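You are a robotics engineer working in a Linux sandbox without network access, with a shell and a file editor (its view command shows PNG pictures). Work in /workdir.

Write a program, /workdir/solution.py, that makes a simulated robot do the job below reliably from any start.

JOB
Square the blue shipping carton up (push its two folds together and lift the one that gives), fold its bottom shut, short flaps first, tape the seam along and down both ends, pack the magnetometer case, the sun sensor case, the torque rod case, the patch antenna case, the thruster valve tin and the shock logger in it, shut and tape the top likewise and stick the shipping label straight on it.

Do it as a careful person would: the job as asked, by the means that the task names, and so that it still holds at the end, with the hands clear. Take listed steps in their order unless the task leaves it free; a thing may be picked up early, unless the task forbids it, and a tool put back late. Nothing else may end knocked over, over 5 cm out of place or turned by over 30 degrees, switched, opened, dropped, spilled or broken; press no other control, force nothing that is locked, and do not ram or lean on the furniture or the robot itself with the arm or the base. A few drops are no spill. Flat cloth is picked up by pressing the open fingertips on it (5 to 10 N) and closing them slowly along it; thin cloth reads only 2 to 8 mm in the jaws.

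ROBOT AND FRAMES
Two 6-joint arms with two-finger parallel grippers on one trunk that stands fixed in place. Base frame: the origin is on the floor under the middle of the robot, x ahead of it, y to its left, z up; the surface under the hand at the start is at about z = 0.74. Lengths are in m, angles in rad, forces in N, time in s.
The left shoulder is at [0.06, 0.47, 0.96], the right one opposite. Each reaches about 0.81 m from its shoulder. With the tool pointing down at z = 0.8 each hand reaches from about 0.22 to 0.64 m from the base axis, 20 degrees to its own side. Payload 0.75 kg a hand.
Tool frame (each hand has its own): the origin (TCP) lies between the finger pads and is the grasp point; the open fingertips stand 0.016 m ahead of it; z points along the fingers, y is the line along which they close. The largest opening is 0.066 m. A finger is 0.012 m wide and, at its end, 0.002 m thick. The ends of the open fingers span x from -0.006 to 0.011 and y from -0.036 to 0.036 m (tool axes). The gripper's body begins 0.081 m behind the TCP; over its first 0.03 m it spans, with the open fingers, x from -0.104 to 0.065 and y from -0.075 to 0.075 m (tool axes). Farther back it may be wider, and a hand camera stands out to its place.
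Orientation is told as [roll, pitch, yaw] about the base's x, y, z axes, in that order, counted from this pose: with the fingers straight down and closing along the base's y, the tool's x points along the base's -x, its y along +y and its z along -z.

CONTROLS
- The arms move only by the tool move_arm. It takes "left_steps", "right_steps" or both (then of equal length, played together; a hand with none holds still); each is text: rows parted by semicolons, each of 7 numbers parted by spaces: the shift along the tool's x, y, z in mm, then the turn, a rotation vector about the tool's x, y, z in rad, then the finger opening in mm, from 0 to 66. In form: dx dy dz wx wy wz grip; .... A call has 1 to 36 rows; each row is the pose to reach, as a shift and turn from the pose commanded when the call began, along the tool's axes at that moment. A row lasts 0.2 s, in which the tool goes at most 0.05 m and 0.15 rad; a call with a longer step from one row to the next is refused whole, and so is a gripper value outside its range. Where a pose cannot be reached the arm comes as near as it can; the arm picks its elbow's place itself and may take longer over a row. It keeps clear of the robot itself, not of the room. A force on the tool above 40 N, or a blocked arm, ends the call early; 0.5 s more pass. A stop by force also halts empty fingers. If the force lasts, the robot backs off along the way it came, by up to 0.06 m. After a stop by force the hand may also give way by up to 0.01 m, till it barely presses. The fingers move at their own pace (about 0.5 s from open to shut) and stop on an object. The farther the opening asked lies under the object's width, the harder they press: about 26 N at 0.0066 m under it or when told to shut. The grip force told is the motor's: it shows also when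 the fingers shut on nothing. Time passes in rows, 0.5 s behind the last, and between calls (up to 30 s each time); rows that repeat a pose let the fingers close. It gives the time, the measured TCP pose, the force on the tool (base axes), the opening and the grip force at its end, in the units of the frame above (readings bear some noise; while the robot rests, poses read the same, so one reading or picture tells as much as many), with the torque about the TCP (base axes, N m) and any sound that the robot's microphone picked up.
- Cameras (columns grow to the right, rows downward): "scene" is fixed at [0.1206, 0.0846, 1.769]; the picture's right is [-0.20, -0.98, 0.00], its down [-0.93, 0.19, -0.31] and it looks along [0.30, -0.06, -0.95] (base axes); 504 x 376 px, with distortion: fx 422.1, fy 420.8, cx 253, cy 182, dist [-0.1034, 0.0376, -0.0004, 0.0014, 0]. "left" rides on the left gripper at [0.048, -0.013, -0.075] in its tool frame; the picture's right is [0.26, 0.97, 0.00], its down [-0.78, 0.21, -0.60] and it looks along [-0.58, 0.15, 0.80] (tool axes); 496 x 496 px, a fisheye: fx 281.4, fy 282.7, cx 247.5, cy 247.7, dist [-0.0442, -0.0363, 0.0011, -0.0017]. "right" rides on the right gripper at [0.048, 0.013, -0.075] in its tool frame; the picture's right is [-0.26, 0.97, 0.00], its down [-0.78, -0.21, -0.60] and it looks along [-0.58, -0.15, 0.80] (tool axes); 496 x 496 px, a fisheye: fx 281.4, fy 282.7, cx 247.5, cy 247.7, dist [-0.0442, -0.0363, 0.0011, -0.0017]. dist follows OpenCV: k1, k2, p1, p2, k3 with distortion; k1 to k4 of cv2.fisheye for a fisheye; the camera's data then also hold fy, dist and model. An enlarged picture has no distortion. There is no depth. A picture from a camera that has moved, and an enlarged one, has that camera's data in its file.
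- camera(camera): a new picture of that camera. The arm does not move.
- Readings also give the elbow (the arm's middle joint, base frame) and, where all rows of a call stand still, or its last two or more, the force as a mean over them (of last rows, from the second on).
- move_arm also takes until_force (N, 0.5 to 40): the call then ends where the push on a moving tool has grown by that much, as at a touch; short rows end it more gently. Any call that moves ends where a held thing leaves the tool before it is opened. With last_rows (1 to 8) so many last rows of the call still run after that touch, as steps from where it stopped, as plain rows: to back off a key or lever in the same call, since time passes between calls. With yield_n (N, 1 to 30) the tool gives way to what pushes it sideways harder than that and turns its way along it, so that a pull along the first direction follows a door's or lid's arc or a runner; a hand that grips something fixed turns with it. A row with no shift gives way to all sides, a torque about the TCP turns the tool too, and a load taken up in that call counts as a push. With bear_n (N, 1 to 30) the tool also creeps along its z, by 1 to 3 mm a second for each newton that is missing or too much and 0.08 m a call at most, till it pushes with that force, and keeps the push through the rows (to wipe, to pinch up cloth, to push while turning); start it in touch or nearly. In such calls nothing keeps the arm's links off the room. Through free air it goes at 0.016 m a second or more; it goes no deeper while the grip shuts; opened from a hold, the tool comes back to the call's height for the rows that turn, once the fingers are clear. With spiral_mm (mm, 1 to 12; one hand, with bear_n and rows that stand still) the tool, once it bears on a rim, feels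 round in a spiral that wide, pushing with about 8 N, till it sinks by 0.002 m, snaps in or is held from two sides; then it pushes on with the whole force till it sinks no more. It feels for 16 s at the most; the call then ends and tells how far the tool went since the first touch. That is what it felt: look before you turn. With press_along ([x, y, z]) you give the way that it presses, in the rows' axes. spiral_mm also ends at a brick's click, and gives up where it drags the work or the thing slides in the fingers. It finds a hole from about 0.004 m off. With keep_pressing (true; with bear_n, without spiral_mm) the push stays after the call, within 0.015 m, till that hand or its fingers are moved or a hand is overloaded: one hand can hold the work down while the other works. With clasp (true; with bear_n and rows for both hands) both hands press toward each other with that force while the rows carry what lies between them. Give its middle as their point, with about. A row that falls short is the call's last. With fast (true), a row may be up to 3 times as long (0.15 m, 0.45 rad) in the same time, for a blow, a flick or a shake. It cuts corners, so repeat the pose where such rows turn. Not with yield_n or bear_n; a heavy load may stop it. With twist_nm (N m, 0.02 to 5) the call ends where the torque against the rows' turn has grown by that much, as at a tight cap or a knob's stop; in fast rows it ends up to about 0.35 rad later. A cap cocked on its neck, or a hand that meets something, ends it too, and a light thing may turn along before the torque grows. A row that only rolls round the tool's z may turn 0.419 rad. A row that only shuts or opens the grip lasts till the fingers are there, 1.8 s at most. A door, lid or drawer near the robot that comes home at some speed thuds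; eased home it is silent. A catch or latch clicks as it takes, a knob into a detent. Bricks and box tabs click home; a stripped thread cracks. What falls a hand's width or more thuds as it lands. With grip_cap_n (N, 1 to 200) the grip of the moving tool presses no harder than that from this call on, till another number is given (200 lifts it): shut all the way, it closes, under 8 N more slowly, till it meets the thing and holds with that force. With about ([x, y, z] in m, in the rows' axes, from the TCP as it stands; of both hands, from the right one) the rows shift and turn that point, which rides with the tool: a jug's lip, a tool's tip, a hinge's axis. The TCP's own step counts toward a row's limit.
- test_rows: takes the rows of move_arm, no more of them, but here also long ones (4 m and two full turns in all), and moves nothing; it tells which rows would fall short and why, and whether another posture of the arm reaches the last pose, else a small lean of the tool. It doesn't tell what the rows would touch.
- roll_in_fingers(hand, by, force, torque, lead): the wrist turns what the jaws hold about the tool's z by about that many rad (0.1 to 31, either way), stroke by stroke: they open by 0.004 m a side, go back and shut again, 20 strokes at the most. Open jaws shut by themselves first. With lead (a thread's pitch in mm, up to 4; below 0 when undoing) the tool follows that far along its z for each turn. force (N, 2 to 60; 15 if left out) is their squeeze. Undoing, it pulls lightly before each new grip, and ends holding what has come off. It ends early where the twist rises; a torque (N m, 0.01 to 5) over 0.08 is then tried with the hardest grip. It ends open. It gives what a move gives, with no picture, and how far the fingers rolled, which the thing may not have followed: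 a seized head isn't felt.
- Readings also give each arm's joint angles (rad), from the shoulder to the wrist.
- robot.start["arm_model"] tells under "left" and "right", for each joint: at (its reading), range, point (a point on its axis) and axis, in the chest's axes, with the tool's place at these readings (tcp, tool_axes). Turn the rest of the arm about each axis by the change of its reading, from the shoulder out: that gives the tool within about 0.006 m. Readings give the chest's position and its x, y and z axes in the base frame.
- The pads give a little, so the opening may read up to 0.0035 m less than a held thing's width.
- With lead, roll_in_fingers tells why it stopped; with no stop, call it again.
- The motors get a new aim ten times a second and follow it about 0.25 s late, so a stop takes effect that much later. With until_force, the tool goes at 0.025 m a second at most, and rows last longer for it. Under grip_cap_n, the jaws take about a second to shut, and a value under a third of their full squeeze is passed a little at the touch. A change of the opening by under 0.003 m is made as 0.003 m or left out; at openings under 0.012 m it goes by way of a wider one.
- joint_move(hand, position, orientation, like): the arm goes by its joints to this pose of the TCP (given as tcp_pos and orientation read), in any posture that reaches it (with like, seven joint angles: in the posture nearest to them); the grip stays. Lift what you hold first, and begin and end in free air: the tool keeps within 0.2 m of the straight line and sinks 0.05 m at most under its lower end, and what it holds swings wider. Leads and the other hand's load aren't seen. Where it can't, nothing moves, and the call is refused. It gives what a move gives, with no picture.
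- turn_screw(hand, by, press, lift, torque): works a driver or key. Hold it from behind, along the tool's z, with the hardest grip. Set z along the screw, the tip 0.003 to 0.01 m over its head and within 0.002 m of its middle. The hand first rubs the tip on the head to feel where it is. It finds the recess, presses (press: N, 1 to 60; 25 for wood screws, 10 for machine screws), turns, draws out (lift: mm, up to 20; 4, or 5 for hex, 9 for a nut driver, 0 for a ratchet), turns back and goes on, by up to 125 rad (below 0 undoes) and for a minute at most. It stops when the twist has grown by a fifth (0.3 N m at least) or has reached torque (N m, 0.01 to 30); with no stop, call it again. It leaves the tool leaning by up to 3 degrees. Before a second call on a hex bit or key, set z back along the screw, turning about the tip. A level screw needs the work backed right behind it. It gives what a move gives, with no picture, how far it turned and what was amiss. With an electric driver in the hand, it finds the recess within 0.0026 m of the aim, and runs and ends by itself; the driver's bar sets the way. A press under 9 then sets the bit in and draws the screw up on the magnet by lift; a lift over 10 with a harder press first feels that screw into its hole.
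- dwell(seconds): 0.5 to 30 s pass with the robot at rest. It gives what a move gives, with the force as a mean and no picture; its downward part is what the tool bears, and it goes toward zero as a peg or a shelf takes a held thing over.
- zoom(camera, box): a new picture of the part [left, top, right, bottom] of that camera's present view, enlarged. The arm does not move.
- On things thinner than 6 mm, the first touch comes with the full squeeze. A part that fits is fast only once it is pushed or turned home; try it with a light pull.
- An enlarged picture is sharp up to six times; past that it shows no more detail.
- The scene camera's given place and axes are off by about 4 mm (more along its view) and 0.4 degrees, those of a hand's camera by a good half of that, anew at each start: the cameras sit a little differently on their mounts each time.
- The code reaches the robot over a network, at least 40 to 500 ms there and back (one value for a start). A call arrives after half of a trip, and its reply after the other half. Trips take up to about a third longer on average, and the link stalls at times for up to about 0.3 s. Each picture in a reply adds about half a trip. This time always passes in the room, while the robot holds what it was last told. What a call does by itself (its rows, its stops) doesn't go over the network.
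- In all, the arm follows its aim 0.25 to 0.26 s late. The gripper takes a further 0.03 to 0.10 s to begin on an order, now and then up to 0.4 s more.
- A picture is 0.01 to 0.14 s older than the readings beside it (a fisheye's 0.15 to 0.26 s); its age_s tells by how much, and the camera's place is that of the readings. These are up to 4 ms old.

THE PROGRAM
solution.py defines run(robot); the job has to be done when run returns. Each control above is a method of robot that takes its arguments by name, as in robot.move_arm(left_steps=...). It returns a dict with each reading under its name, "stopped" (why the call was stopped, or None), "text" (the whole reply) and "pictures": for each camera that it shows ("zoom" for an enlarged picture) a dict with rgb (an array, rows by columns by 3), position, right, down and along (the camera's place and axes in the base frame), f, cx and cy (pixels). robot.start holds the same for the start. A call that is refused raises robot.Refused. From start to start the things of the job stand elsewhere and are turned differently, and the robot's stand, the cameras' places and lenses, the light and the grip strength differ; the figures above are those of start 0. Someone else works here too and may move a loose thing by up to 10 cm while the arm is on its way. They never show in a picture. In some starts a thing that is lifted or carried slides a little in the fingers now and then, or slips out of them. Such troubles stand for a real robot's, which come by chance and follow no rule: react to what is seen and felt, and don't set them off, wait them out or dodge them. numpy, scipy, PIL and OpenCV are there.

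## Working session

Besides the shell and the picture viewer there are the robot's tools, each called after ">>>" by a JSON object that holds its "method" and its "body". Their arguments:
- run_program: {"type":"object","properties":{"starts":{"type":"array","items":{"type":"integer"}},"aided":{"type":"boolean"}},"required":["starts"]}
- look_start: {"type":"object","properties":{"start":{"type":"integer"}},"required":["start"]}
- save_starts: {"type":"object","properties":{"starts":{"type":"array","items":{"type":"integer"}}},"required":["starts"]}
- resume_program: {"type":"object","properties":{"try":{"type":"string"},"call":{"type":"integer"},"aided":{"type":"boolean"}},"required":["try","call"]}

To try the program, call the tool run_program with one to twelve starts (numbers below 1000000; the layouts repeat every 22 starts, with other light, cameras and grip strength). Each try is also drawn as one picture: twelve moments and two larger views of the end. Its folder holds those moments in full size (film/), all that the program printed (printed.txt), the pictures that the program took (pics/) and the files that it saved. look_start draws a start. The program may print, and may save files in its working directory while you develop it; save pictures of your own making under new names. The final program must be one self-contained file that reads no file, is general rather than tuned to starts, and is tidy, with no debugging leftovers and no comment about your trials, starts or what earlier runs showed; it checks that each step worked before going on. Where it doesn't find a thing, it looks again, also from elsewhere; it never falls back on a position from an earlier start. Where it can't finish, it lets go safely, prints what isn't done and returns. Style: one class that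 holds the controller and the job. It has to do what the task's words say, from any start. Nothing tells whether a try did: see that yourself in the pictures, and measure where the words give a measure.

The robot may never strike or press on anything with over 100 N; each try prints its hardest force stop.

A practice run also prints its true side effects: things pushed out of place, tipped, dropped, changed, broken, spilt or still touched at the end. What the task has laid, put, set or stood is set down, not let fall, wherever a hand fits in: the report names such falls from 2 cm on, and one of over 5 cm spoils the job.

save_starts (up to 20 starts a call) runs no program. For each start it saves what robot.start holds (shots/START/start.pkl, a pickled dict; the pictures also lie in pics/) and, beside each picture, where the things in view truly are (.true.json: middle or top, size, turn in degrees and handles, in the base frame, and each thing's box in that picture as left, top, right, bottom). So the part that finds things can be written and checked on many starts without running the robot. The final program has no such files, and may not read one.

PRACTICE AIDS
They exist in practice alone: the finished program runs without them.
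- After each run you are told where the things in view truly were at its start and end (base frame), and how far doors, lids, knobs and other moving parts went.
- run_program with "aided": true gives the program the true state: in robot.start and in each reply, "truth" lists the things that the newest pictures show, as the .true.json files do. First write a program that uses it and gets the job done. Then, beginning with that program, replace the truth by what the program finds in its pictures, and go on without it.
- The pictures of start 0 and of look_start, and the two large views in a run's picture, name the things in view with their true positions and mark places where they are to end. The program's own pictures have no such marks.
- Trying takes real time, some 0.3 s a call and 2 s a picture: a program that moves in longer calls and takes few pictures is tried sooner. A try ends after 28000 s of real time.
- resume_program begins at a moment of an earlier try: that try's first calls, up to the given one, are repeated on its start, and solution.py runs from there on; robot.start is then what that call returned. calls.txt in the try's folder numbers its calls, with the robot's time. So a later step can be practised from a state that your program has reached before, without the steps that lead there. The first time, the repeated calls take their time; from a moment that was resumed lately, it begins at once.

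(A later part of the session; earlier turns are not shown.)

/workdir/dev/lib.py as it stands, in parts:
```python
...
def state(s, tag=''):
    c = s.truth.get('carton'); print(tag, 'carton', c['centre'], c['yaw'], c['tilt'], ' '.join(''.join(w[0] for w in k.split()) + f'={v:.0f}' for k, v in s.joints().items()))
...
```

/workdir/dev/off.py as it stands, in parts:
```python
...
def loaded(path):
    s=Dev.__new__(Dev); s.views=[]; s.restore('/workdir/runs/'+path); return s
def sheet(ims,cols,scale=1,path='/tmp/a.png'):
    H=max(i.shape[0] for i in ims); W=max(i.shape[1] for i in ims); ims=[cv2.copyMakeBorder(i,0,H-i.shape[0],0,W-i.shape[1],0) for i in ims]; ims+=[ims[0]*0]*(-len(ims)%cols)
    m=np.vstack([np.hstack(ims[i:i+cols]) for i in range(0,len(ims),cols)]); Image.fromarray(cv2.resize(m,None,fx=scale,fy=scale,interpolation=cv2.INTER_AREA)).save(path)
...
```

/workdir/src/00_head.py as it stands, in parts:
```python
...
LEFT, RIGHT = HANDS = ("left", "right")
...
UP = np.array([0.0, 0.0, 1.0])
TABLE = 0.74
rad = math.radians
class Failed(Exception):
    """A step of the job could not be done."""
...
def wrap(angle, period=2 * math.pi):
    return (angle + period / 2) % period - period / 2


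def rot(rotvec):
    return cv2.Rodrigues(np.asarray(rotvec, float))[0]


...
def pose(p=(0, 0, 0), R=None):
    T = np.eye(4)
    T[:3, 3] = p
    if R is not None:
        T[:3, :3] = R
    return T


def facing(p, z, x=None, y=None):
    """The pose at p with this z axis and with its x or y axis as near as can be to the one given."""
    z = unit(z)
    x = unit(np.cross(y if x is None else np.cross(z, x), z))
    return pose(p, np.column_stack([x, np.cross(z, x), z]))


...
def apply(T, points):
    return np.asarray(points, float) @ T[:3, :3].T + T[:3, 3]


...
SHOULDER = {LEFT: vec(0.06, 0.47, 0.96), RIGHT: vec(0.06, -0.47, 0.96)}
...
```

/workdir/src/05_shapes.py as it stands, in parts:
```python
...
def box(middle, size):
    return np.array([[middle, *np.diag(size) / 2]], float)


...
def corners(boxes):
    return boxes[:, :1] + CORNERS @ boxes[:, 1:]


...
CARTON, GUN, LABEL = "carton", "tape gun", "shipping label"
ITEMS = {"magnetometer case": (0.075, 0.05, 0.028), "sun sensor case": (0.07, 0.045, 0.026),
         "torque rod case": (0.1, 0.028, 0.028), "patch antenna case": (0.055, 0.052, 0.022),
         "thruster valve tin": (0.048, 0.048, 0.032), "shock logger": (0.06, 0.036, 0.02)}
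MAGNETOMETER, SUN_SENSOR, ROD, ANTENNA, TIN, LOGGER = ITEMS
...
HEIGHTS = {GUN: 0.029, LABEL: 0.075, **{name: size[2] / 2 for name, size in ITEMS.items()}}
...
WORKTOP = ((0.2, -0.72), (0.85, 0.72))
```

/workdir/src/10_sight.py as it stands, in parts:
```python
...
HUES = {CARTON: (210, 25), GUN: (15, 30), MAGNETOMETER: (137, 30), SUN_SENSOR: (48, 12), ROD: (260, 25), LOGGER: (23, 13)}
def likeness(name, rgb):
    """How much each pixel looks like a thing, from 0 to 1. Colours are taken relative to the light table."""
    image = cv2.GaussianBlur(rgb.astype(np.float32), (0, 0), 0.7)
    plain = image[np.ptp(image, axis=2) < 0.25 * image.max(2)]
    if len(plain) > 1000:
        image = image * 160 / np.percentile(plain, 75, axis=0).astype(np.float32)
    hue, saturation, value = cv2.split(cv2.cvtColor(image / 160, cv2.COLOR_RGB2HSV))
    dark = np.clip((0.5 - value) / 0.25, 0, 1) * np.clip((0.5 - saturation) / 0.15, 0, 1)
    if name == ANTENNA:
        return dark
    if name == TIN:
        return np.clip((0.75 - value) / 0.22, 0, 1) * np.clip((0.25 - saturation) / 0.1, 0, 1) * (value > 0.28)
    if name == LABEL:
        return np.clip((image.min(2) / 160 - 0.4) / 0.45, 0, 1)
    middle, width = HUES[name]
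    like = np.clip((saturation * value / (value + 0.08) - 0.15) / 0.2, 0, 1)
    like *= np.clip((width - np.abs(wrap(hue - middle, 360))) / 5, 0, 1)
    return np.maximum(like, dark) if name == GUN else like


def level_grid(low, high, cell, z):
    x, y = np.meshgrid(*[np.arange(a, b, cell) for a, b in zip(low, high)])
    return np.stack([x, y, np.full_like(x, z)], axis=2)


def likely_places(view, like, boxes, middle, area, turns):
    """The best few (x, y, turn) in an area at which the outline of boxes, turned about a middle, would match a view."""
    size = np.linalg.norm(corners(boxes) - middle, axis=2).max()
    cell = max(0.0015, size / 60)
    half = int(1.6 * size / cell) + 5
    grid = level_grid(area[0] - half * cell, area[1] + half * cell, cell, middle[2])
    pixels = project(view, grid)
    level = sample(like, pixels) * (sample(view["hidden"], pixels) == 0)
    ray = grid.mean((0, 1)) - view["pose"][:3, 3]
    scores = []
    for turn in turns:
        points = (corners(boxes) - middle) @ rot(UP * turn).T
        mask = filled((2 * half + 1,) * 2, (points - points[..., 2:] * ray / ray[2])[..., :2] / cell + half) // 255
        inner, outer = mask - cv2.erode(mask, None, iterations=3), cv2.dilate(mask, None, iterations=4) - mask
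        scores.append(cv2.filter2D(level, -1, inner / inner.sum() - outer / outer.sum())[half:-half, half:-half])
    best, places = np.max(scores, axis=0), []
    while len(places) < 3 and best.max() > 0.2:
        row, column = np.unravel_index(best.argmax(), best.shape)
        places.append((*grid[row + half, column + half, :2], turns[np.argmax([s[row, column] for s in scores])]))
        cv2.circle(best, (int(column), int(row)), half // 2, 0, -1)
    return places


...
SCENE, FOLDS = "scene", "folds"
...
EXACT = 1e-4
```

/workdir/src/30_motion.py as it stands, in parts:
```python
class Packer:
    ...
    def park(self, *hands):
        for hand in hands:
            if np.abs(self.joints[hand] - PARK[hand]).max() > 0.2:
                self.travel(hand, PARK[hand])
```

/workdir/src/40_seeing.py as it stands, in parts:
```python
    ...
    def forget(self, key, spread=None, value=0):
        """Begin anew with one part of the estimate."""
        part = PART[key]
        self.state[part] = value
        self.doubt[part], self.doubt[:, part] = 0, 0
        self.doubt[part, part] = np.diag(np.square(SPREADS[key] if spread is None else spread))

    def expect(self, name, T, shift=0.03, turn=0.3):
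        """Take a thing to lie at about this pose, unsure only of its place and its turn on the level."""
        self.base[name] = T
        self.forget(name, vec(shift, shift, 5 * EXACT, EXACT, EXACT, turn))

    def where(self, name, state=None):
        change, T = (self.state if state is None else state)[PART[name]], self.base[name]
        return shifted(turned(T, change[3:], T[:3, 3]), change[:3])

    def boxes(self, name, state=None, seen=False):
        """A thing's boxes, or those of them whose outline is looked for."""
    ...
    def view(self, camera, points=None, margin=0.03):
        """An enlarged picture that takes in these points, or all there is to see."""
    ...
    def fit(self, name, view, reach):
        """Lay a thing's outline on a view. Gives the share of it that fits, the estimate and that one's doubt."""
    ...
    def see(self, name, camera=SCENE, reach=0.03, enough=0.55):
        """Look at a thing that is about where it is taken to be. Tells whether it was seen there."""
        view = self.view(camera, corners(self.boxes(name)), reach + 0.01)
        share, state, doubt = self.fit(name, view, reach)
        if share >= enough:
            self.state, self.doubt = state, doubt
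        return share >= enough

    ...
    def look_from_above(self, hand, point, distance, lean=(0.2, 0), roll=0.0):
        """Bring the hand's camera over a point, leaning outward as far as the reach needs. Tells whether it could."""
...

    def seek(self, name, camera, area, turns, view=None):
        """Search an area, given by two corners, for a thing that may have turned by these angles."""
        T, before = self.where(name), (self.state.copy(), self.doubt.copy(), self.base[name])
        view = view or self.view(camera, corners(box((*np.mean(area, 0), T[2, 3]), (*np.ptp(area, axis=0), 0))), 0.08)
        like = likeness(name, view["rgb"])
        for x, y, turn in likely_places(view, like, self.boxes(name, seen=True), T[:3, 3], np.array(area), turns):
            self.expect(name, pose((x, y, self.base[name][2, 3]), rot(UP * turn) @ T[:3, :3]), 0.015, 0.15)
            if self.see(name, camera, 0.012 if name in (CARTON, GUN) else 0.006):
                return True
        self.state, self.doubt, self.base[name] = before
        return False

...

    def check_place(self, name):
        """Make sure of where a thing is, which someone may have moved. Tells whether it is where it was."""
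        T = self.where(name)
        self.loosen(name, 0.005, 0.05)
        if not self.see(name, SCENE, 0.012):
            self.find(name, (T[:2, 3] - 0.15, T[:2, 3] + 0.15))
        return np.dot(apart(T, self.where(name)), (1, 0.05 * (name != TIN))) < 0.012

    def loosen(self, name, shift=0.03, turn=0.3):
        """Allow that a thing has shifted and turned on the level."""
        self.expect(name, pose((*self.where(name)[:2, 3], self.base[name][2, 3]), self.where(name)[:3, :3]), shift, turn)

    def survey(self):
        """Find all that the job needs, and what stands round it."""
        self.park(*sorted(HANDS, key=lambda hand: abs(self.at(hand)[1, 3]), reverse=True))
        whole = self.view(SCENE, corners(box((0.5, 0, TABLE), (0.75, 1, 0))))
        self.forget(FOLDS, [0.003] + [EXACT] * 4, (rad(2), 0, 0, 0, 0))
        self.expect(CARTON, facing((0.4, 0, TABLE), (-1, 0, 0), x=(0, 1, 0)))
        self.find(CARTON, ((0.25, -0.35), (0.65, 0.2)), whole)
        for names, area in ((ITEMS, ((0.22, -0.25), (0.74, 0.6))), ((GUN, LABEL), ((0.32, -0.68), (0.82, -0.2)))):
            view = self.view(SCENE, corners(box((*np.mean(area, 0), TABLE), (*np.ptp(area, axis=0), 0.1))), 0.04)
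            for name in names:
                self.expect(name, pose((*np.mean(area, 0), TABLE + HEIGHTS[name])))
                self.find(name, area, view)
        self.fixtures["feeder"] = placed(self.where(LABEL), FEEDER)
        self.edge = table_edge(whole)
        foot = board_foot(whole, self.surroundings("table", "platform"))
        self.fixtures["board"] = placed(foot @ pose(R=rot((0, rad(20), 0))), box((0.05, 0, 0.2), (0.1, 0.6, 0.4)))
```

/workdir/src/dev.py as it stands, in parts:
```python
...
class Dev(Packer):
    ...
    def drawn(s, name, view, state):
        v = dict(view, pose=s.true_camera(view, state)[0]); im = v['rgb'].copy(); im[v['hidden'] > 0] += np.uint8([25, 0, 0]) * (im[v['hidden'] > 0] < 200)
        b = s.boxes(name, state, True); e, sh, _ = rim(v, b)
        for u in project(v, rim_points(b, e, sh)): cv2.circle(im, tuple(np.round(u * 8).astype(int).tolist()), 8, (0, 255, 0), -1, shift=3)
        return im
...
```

View /tmp/a.png

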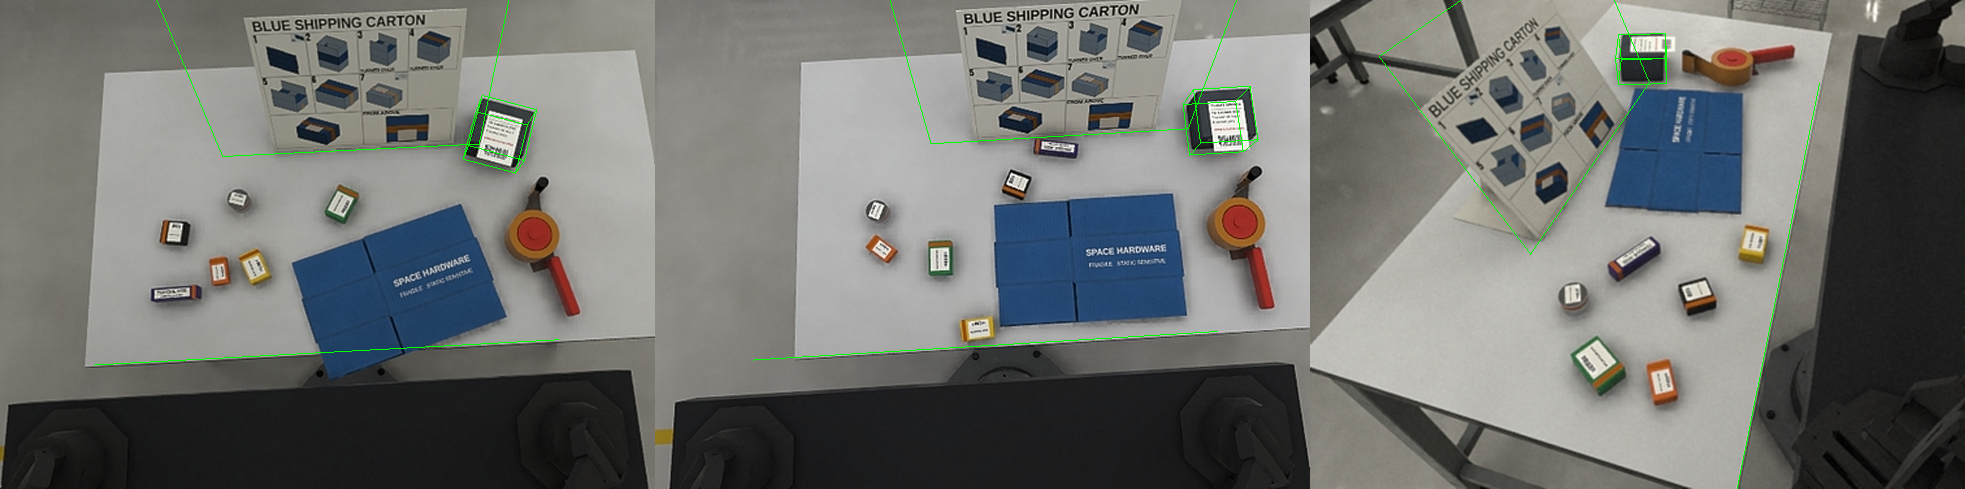

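```bash
cd /workdir/src; python3 - <<'E'
s=open('10_sight.py').read()
a=s.index('    dark = np.clip((0.5 - value)'); b=s.index('def level_grid')
s=s[:a]+'''    if name == TIN:
        return np.clip((0.75 - value) / 0.22, 0, 1) * np.clip((0.25 - saturation) / 0.1, 0, 1) * (value > 0.28)
    if name == LABEL:
        return np.clip((image.min(2) / 160 - 0.4) / 0.45, 0, 1)
    saturation *= value / (value + 0.08)
    vivid, dark = np.clip((saturation - 0.15) / 0.2, 0, 1), np.clip((0.55 - value) / 0.25, 0, 1)
    own = dark * (value < 0.3) * (1 - vivid)
    if name != ANTENNA:
        own = vivid * np.clip((HUES[name][1] - np.abs(wrap(hue - HUES[name][0], 360))) / 5, 0, 1)
    if name in ITEMS:
        return np.maximum(vivid, dark) * (cv2.dilate(cv2.blur(own, (2, 2)), None, iterations=5) > 0.3)
    return np.maximum(own, dark * (1 - vivid)) if name == GUN else own


'''+s[b:]
open('10_sight.py','w').write(s)
s=open('40_seeing.py').read()
s=s.replace("box((0.05, 0, 0.2), (0.1, 0.6, 0.4))","box((0.05, 0, 0.2), (0.1, 0.52, 0.4))")
open('40_seeing.py','w').write(s)
E
python3 /tmp/v.py | grep -v 'carton\|ship\|thrus'
```

```text
9 magnetom 0.7s [8 0 0] | sc 0.63 [ 0.6 -0.5] 0.0 | ri 0.92 [1.2 5.6] -0.2
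9 sun sens 0.5s [3 1 0] [ 138 -197  130] | sc 0.93 [ 0.9 -1.2] 0.5 | le 0.99 [ 3.  -1.4] -0.3
9 torque r 0.4s  | sc 0.86 [0.6 1.3] -0.7 | le 0.77 [-0.   4.9] -0.3
9 patch an 0.5s [ 227 -551    0] [ 226 -515   10] | sc 0.91 [ 0.3 -1.1] -1.0 | le 0.95 [ 0.8 -3.3] -0.4
9 shock lo 0.5s [4 1 0] [ 327 -239   60] | sc 0.96 [ 1.7 -0.6] 0.9 | le 1.00 [ 3.2 -0.2] 0.3
9 tape gun 1.2s [ 1 -5  0] [381  96 324] | sc 0.78 [-0.3 -0. ] 0.1 | ri 0.83 [1.6 2. ] 0.1
0.2480000000000001 [ 0.71 -0.07  0.74] 0.0
13 magnetom 0.7s [ 6 -3  0] | sc 0.70 [ 0.8 -3.7] 0.5 | le 0.80 [ 1.8 -3.4] 0.4
13 sun sens 0.6s [ 2 -4  0] [171  80   0] | sc 0.95 [-4.  -0.5] 0.3 | le 0.95 [-4.3 -1. ] 0.7
13 torque r 0.4s [ 3 -1  0] | sc 0.91 [-3.6 -0.6] -0.1 | ri 0.88 [-1.  -6.3] -0.3
13 patch an 0.5s [ 3 -2  0] [156 -23  90] | sc 0.94 [-1.6  3.4] 0.2 | ri 0.97 [-5.3 -1.5] -0.4
13 shock lo 0.5s [ 3 -5  0] [ 289 -342   20] | sc 0.93 [-3.4 -3.2] 0.1 | le 0.98 [-0.7 -5.3] -0.5
13 tape gun 1.2s [ 0 -7  0] [259  45 316] | sc 0.79 [ 0.3 -3. ] -0.2 | ri 0.85 [ 0.9 -0.6] -0.0
0.2480000000000001 [ 0.714 -0.192  0.74 ] 0.0
17 magnetom 0.7s [  5 -15   0] | sc 0.68 [-0.6  0.9] -1.6 | le 0.96 [0.5 1.4] -0.9
17 sun sens 0.6s [ 5 -7  0] [182 289  50] | sc 0.90 [ 0.8 -0.2] -0.1 | le 1.00 [ 3.5 -1.1] -0.3
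17 torque r 0.4s [  1 -12   0] | sc 0.83 [-0.8  1.5] 0.3 | le 0.64 [-2.  -0.3] 0.1
17 patch an 0.5s [ 363 -184   90] [ 352 -397   90] | sc 0.75 [ 0.8 -0. ] -0.7 | le 0.98 [-1.7  2.5] -0.1
17 shock lo 0.5s [ 6 -8  0] [ 367 -359  120] | sc 0.92 [1.4 1.2] -0.3 | le 0.98 [ 0.6 -0.4] 0.6
17 tape gun 1.2s [ -3 -11   0] [  -3 1207   96] | sc 0.91 [-2.8  2.6] 0.3 | ri 0.81 [-3.5  1.9] -0.1
0.2460000000000001 [ 0.684 -0.078  0.74 ] -0.03490658503988659
```

```bash
cd /workdir/src; python3 - <<'E'
s=open('10_sight.py').read()
s=s.replace('''The best few (x, y, turn) in an area at which''','''The best few (score, x, y, turn) in an area at which''')
s=s.replace('''        places.append((*grid[row + half, column + half, :2], turns[np.argmax([s[row, column] for s in scores])]))''','''        turn = turns[np.argmax([score[row, column] for score in scores])]
        places.append((best[row, column], *grid[row + half, column + half, :2], turn))''')
s=s.replace("best.max() > 0.2:","best.max() > 0.12:")
open('10_sight.py','w').write(s)
s=open('40_seeing.py').read()
a=s.index('    def seek('); b=s.index('    def check_place')
s=s[:a]+'''    def scan(self, camera, area, side=0.55):
        """Views of an area of the table, given by two corners, tile by tile."""
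        counts = np.ceil(np.ptp(area, axis=0) / side).astype(int)
        size = np.ptp(area, axis=0) / counts
        tiles = [area[0] + size * index + np.outer((0, 1), size) for index in np.ndindex(*counts)]
        return [(self.view(camera, corners(box((*tile.mean(0), TABLE + 0.04), (*size, 0.08))), 0.05), tile)
                for tile in tiles]

    def seek(self, name, scan):
        """Try the places in a scan that look most like a thing. Tells whether it is at one of them."""
        T, before = self.where(name), (self.state.copy(), self.doubt.copy(), self.base[name])
        turns = np.radians({CARTON: np.arange(-48, 49, 3), GUN: np.arange(0, 360, 4), LABEL: np.arange(-60, 61, 5),
                            TIN: [0]}.get(name, np.arange(0, 180, 10)))
        places = [place for view, tile in scan for place in
                  likely_places(view, likeness(name, view["rgb"]), self.boxes(name, seen=True), T[:3, 3], tile, turns)]
        for _, x, y, turn in sorted(places, reverse=True)[:4]:
            self.expect(name, pose((x, y, self.base[name][2, 3]), rot(UP * turn) @ T[:3, :3]), 0.015, 0.15)
            if self.see(name, scan[0][0]["camera"], 0.012 if name in (CARTON, GUN) else 0.008):
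                return True
        self.state, self.doubt, self.base[name] = before
        return False

    def find(self, name, area, scan=None):
        """Search an area for a thing: with the scene camera, with the arms out of its way, and from the hands."""
        if self.seek(name, scan or self.scan(SCENE, area)):
            return
        free = [hand for hand in HANDS if not self.held[hand]]
        self.park(*free)
        if self.seek(name, self.scan(SCENE, area, 0.35)) or self.seek(name, self.scan(SCENE, WORKTOP)):
            return
        for point in level_grid(np.add(area[0], 0.1), area[1], 0.2, TABLE).reshape(-1, 3):
            for hand in sorted(free, key=lambda hand: math.dist(SHOULDER[hand], point))[:1]:
                self.park(*[other for other in free if other != hand])
                if self.look_from_above(hand, point, 0.3) and self.seek(name, self.scan(hand, around(point, 0.12))):
                    return
        raise Failed(f"the {name} is nowhere to be seen")

'''+s[b:]
s=s.replace("self.find(name, (T[:2, 3] - 0.15, T[:2, 3] + 0.15))","self.find(name, around(T[:3, 3], 0.15))")
a=s.index('        whole = self.view('); b=s.index('        self.fixtures["feeder"]')
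s=s[:a]+'''        whole = self.view(SCENE, corners(box((0.5, 0, TABLE), (0.75, 1, 0))))
        self.forget(FOLDS, [0.003] + [EXACT] * 4, (rad(2), 0, 0, 0, 0))
        self.expect(CARTON, facing((0.4, 0, TABLE), (-1, 0, 0), x=(0, 1, 0)))
        middle = np.array(((0.25, -0.35), (0.65, 0.2)))
        self.find(CARTON, middle, [(whole, middle)])
        for names, area in ((ITEMS, ((0.22, -0.25), (0.74, 0.6))), ((GUN, LABEL), ((0.32, -0.68), (0.82, -0.2)))):
            scan = self.scan(SCENE, area)
            for name in names:
                self.expect(name, pose((*np.mean(area, 0), TABLE + HEIGHTS[name])))
                self.find(name, area, scan)
'''+s[b:]
s+='''
    def calibrate(self):
        """Learn where the joints' zero points truly are from each hand's views of the flat carton."""
        for hand, side in ((LEFT, 1), (RIGHT, -1)):
            seen = 0
            for along, distance, lean, roll in ((0.05, 0.26, (0.3, 0), 0.9), (0.12, 0.17, (0.1, 0.5), -0.3),
                                                (0, 0.18, (0.7, 0), 0), (0.08, 0.2, (0.2, -0.5), 1.3)):
                point = apply(self.where(CARTON), (along * side, 0, 0))
                if self.look_from_above(hand, point, distance, (lean[0], lean[1] * side), roll * side):
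                    seen += self.see(CARTON, hand, 0.035) or not self.check_place(CARTON) and self.see(CARTON, hand, 0.035)
            self.park(hand)
            if not seen:
                raise Failed(f"the {hand} hand's camera doesn't show the carton")
'''
open('40_seeing.py','w').write(s)
s=open('10_sight.py').read()
s=s.replace('def level_grid(','def around(point, reach):\n    return np.array([point[:2] - reach, point[:2] + reach])\n\n\ndef level_grid(')
open('10_sight.py','w').write(s)
E
cat > /tmp/v.py <<'E'
exec(open('/workdir/dev/off.py').read())
ims=[]
for st in (9,13,17):
    s=loaded(f'054_start{st}/data.pkl'); s.quiet=1; n=MAGNETOMETER; w=s.D[n,SCENE]; s.loosen(n,0.01,0.1); r=s.fit(n,w,0.008)
    ims+=[s.drawn(n,w,r[1])[60:320,120:400],np.dstack([(likeness(n,w['rgb'])*255).astype(np.uint8)]*3)[60:320,120:400]]
sheet(ims,6,1.1)
E
python3 /tmp/v.py
```

```text
(no output)
```

View /tmp/a.png

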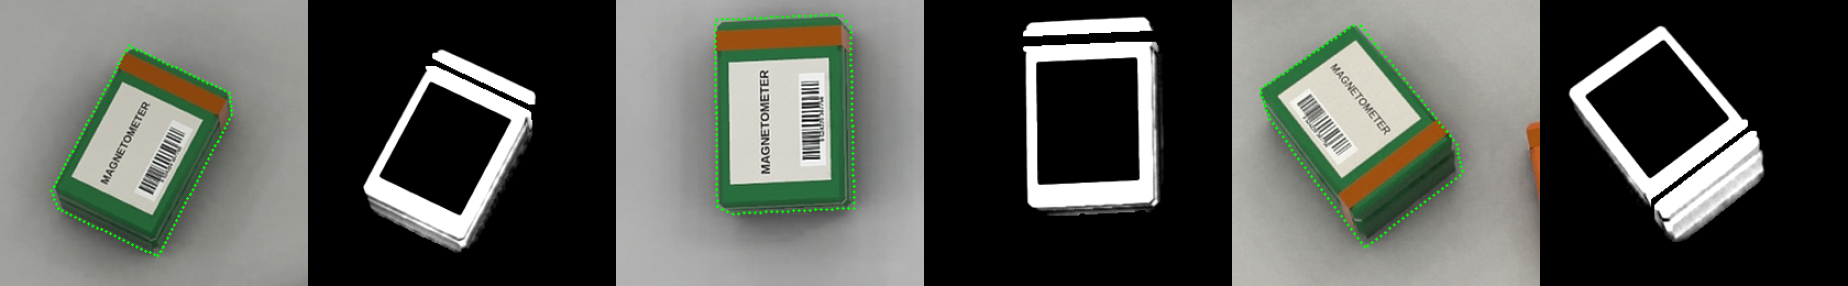

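```bash
cd /workdir; head -30 runs/013_start2/calls.txt | cut -c1-110; for r in 010 011 012; do echo "### $r $(ls -d runs/${r}_*)"; sed -n '/^def run/,$p' runs/${r}_start*/solution.py; cut -c1-230 runs/${r}_*/printed.txt | tail -12; done
```

```text
1 2.2 s move_arm
2 4.0 s move_arm
3 4.8 s move_arm
4 6.9 s move_arm
5 8.9 s move_arm
6 10.1 s move_arm
7 11.0 s move_arm
8 11.8 s move_arm
9 12.7 s move_arm
10 14.5 s move_arm
11 14.7 s zoom
12 16.3 s move_arm
13 16.5 s zoom
14 17.9 s move_arm
15 18.1 s zoom
16 19.7 s move_arm
17 19.8 s zoom
18 21.9 s move_arm
19 22.0 s zoom
20 24.1 s move_arm
21 24.2 s zoom
22 24.4 s camera
23 26.8 s move_arm
24 26.9 s zoom
25 29.7 s move_arm
26 29.9 s zoom
27 31.9 s move_arm
28 32.0 s zoom
29 34.9 s move_arm
30 35.0 s zoom
### 010 runs/010_start2
def run(robot):
    s = Base(robot)
    c=s.truth['carton']; C=V(*c['centre']); C[2]=0.74; a=rad(c['yaw']); ex=V(math.cos(a),math.sin(a),0); ey=np.cross(UP,ex)
    F=C+ex*0.29
    s.go(right=at(F-ey*0.11+ex*0.01+UP*0.1,Ry(-0.3)@DOWN),left=at(C-ex*0.13-ey*0.11+UP*0.1,Ry(-0.3)@DOWN))
    s.go(right=at(F-ey*0.11+ex*0.01+UP*0.02,Ry(-0.3)@DOWN),left=at(C-ex*0.13-ey*0.11+UP*0.02,Ry(-0.3)@DOWN))
    s.hview('right','a',F-ey*0.05,0.04); s.hview('left','b',C-ex*0.12-ey*0.05,0.04)
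    s.go(right=at(F-ey*0.11+ex*0.01+UP*0.1,Ry(-0.3)@DOWN),left=at(C-ex*0.13-ey*0.11+UP*0.2,Ry(-0.3)@DOWN))
    s.go(right=at(C+ex*0.07-ey*0.14+UP*0.1,Ry(-0.3)@DOWN))
    s.go(right=at(C+ex*0.07-ey*0.14+UP*0.03,Ry(-0.3)@DOWN))
    s.hview('right','c',C+ex*0.07-ey*0.135,0.05); s.hview('right','d',C+ex*0.06-ey*0.06,0.05)
    R=frame(-ex*0.2-UP,x=ex)
    s.go(right=at(F+UP*0.12,R))
    s.go(right=at(F+ex*0.01-ey*0.05+UP*0.02,R))
    s.hview('right','e',F-ey*0.05,0.03)
### 011 runs/011_start2
def run(robot):
    s = Base(robot)
    c=s.truth['carton']; C=V(*c['centre']); C[2]=0.74; a=rad(c['yaw']); ex=V(math.cos(a),math.sin(a),0); ey=np.cross(UP,ex)
    def T(t): return frame(ex*math.sin(rad(t))-UP*math.cos(rad(t)), y=-ex)
    RL=T(25); RR=T(-22)
    L=C-ex*0.135; Rr=C+ex*0.305
    s.go(left=at(L+UP*0.12,RL),right=at(Rr+UP*0.2,RR),grips={'left':0,'right':0})
    s.go(left=at(L+UP*0.02,RL),right=at(Rr+UP*0.02,RR))
    s.settle(left=at(L+UP*0.02,RL),right=at(Rr+UP*0.02,RR))
    for h in HANDS:
        s.go(**{h:(s.cmd[h][0]-UP*0.04,None)},until_force=5); print(s.tip(h))
    s.save('c1')
    zl=s.tip('left')[2]; zr=s.tip('right')[2]
    L=C-ex*0.110; L[2]=zl-0.007; Rr=C+ex*0.295; Rr[2]=zr+0.0085
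    s.go(left=at(L,RL),right=at(Rr,RR),step=0.01); s.settle(right=at(Rr,RR),tol=0.001); s.show(); print(s.tip('left'),s.tip('right'))
    for i,(d,u) in enumerate([(0.015,0),(0.025,0),(0.03,0.005),(0.032,0.015),(0.034,0.03),(0.038,0.045)]):
        r=s.go(left=at(L+ex*d*0.3,RL),right=at(Rr-ex*d+UP*u,RR),step=0.003); s.show(); s.view('a%d'%i,C+ex*0.08,0.22); print(s.tip('left'),s.tip('right'), s.truth['carton']['tilt'], s.joints()['left wall'])
        if r['stopped']: break
[10] t=14.5  | l [0.45  0.194 0.749] e[ 6.5 11.6  6.5] r[ 0.4 -0.5  0.4] F[-3.9 14.   9.2] g0.0 | r [ 0.353 -0.218  0.761] e[ -0.7 -12.3  -3.8] r[-0.6  0.1  0.3] F[ -7.7 -16.4   2.8] g0.0
[0.448 0.187 0.735] [ 0.354 -0.212  0.746] 0 2.0
[12] t=16.3  | l [0.453 0.197 0.749] e[10.4 17.4  6.6] r[ 0.6 -0.7  0.8] F[-2.  17.7 13. ] g0.0 | r [ 0.355 -0.214  0.76 ] e[ -0.5 -18.3  -4.4] r[-1.   0.5 -0.1] F[-10.5 -26.9   7.6] g0.0
[0.452 0.19  0.735] [ 0.357 -0.209  0.745] 0 2.0
[14] t=17.9  | l [0.455 0.198 0.749] e[12.3 20.   6.4] r[ 0.7 -0.8  1.1] F[-2.5 21.8 12.4] g0.0 | r [ 0.356 -0.212  0.761] e[ -1.3 -21.4  -8.7] r[-1.4  0.7 -0.1] F[-10.2 -26.9   2.7] g0.0
[0.453 0.192 0.735] [ 0.357 -0.207  0.746] 0 2.1
[16] t=19.7  | l [0.456 0.199 0.75 ] e[14.2 21.5  6.8] r[ 0.9 -1.   1.3] F[-1.  20.8  8.4] g0.0 | r [ 0.352 -0.21   0.762] e[ -5.7 -20.6 -18. ] r[-2.1  2.1 -0.7] F[ -5.7 -20.6  -2.4] g0.0
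[0.455 0.193 0.735] [ 0.353 -0.204  0.747] 0 2.3
[18] t=21.9  | l [0.457 0.199 0.75 ] e[14.6 22.1  6.7] r[ 0.9 -1.   1.4] F[-1.5 21.   9.1] g0.0 | r [ 0.35  -0.208  0.772] e[ -7.5 -20.9 -23. ] r[-2.4  2.7 -0.6] F[ -5.2 -18.3  -4.6] g0.0
[0.455 0.193 0.735] [ 0.351 -0.203  0.757] 0 5.6
[20] t=24.1  | l [0.457 0.199 0.749] e[15.3 23.   6.6] r[ 0.9 -1.   1.4] F[-0.7 21.4 10.3] g0.0 | r [ 0.352 -0.206  0.786] e[ -6.8 -22.7 -23.6] r[-2.7  2.8 -0.5] F[ -5.6 -21.9  -2.6] g0.0
[0.456 0.192 0.735] [ 0.353 -0.201  0.771] 0 10.5
### 012 runs/012_start2
def run(robot):
    s = Base(robot); s.n=21
    s.snap('scene')
    c=s.truth['carton']; C=V(*c['centre']); C[2]=0.74; a=rad(c['yaw']); ex=V(math.cos(a),math.sin(a),0); ey=np.cross(UP,ex)
    def T(t): return frame(ex*math.sin(rad(t))-UP*math.cos(rad(t)), y=-ex)
    s.grip={'left':0,'right':0}
    s.cmd={'left':(V(0.457,0.199,0.749)-V(15.3,23,6.6)/1000,T(25)),'right':(V(0.352,-0.206,0.786)+V(6.8,22.7,23.6)/1000,T(-22))}
    def poses(t,sh,tl,tr,r=0.17):
        L=C-ex*(0.122-sh); L[2]=0.736
        H=C+ex*(0.12+sh); H[2]=0.7435
        return at(L,T(tl)),at(H+r*(ex*math.cos(rad(t))+UP*math.sin(rad(t))),T(tr))
    def run_(seq,name):
        P=[poses(*q) for q in seq]
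        s.play({'left':[p[0] for p in P],'right':[p[1] for p in P]}); s.show(); s.view(name,C+ex*0.08+UP*0.05,0.24); print(seq[-1],s.truth['carton']['tilt'], s.joints())
    run_([(t,0.01,25,-22-(t-20),0.155) for t in range(22,45,3)],'a')
    run_([(t,0.01+(t-45)*0.002,25+(t-45)*0.5,-45-(t-45)*0.5,0.158) for t in range(47,75,3)],'b')
    run_([(t,0.01+(t-45)*0.002,25+(t-45)*0.5,-45-(t-45)*0.5,0.158) for t in range(77,93,3)],'c')
    s.save('c2')
    s.go(right=(s.cmd['right'][0]+ex*0.15,None),step=0.015); s.view('d',C+ex*0.08+UP*0.05,0.24); print(s.joints())
    s.call('dwell',seconds=10); s.view('e',C+ex*0.08+UP*0.05,0.24); print(s.joints())
    s.play({'left':[p[0] for p in P],'right':[p[1] for p in P]}); s.show(); s.view(name,C+ex*0.08+UP*0.05,0.24); print(seq[-1],s.truth['carton']['tilt'], s.joints())
                                                                            ~~~~~~^^^^^^^^^^^^^^^^^^^^^^^^^^^^^
  File "solution.py", line 161, in view
    def view(s, name, p, r=0.25): return s.snap('scene', name, boxat(s.scene, p, r))
                                                               ~~~~~^^^^^^^^^^^^^^^
  File "solution.py", line 149, in boxat
    u = project(c, p)[0]; k = c['f'] * r / np.linalg.norm(np.asarray(p) - c['position'])
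        ~~~~~~~^^^^^^
  File "solution.py", line 123, in project
    P = np.atleast_2d(np.asarray(P, float)) - c['position']
                                              ~^^^^^^^^^^^^
TypeError: 'NoneType' object is not subscriptable
```

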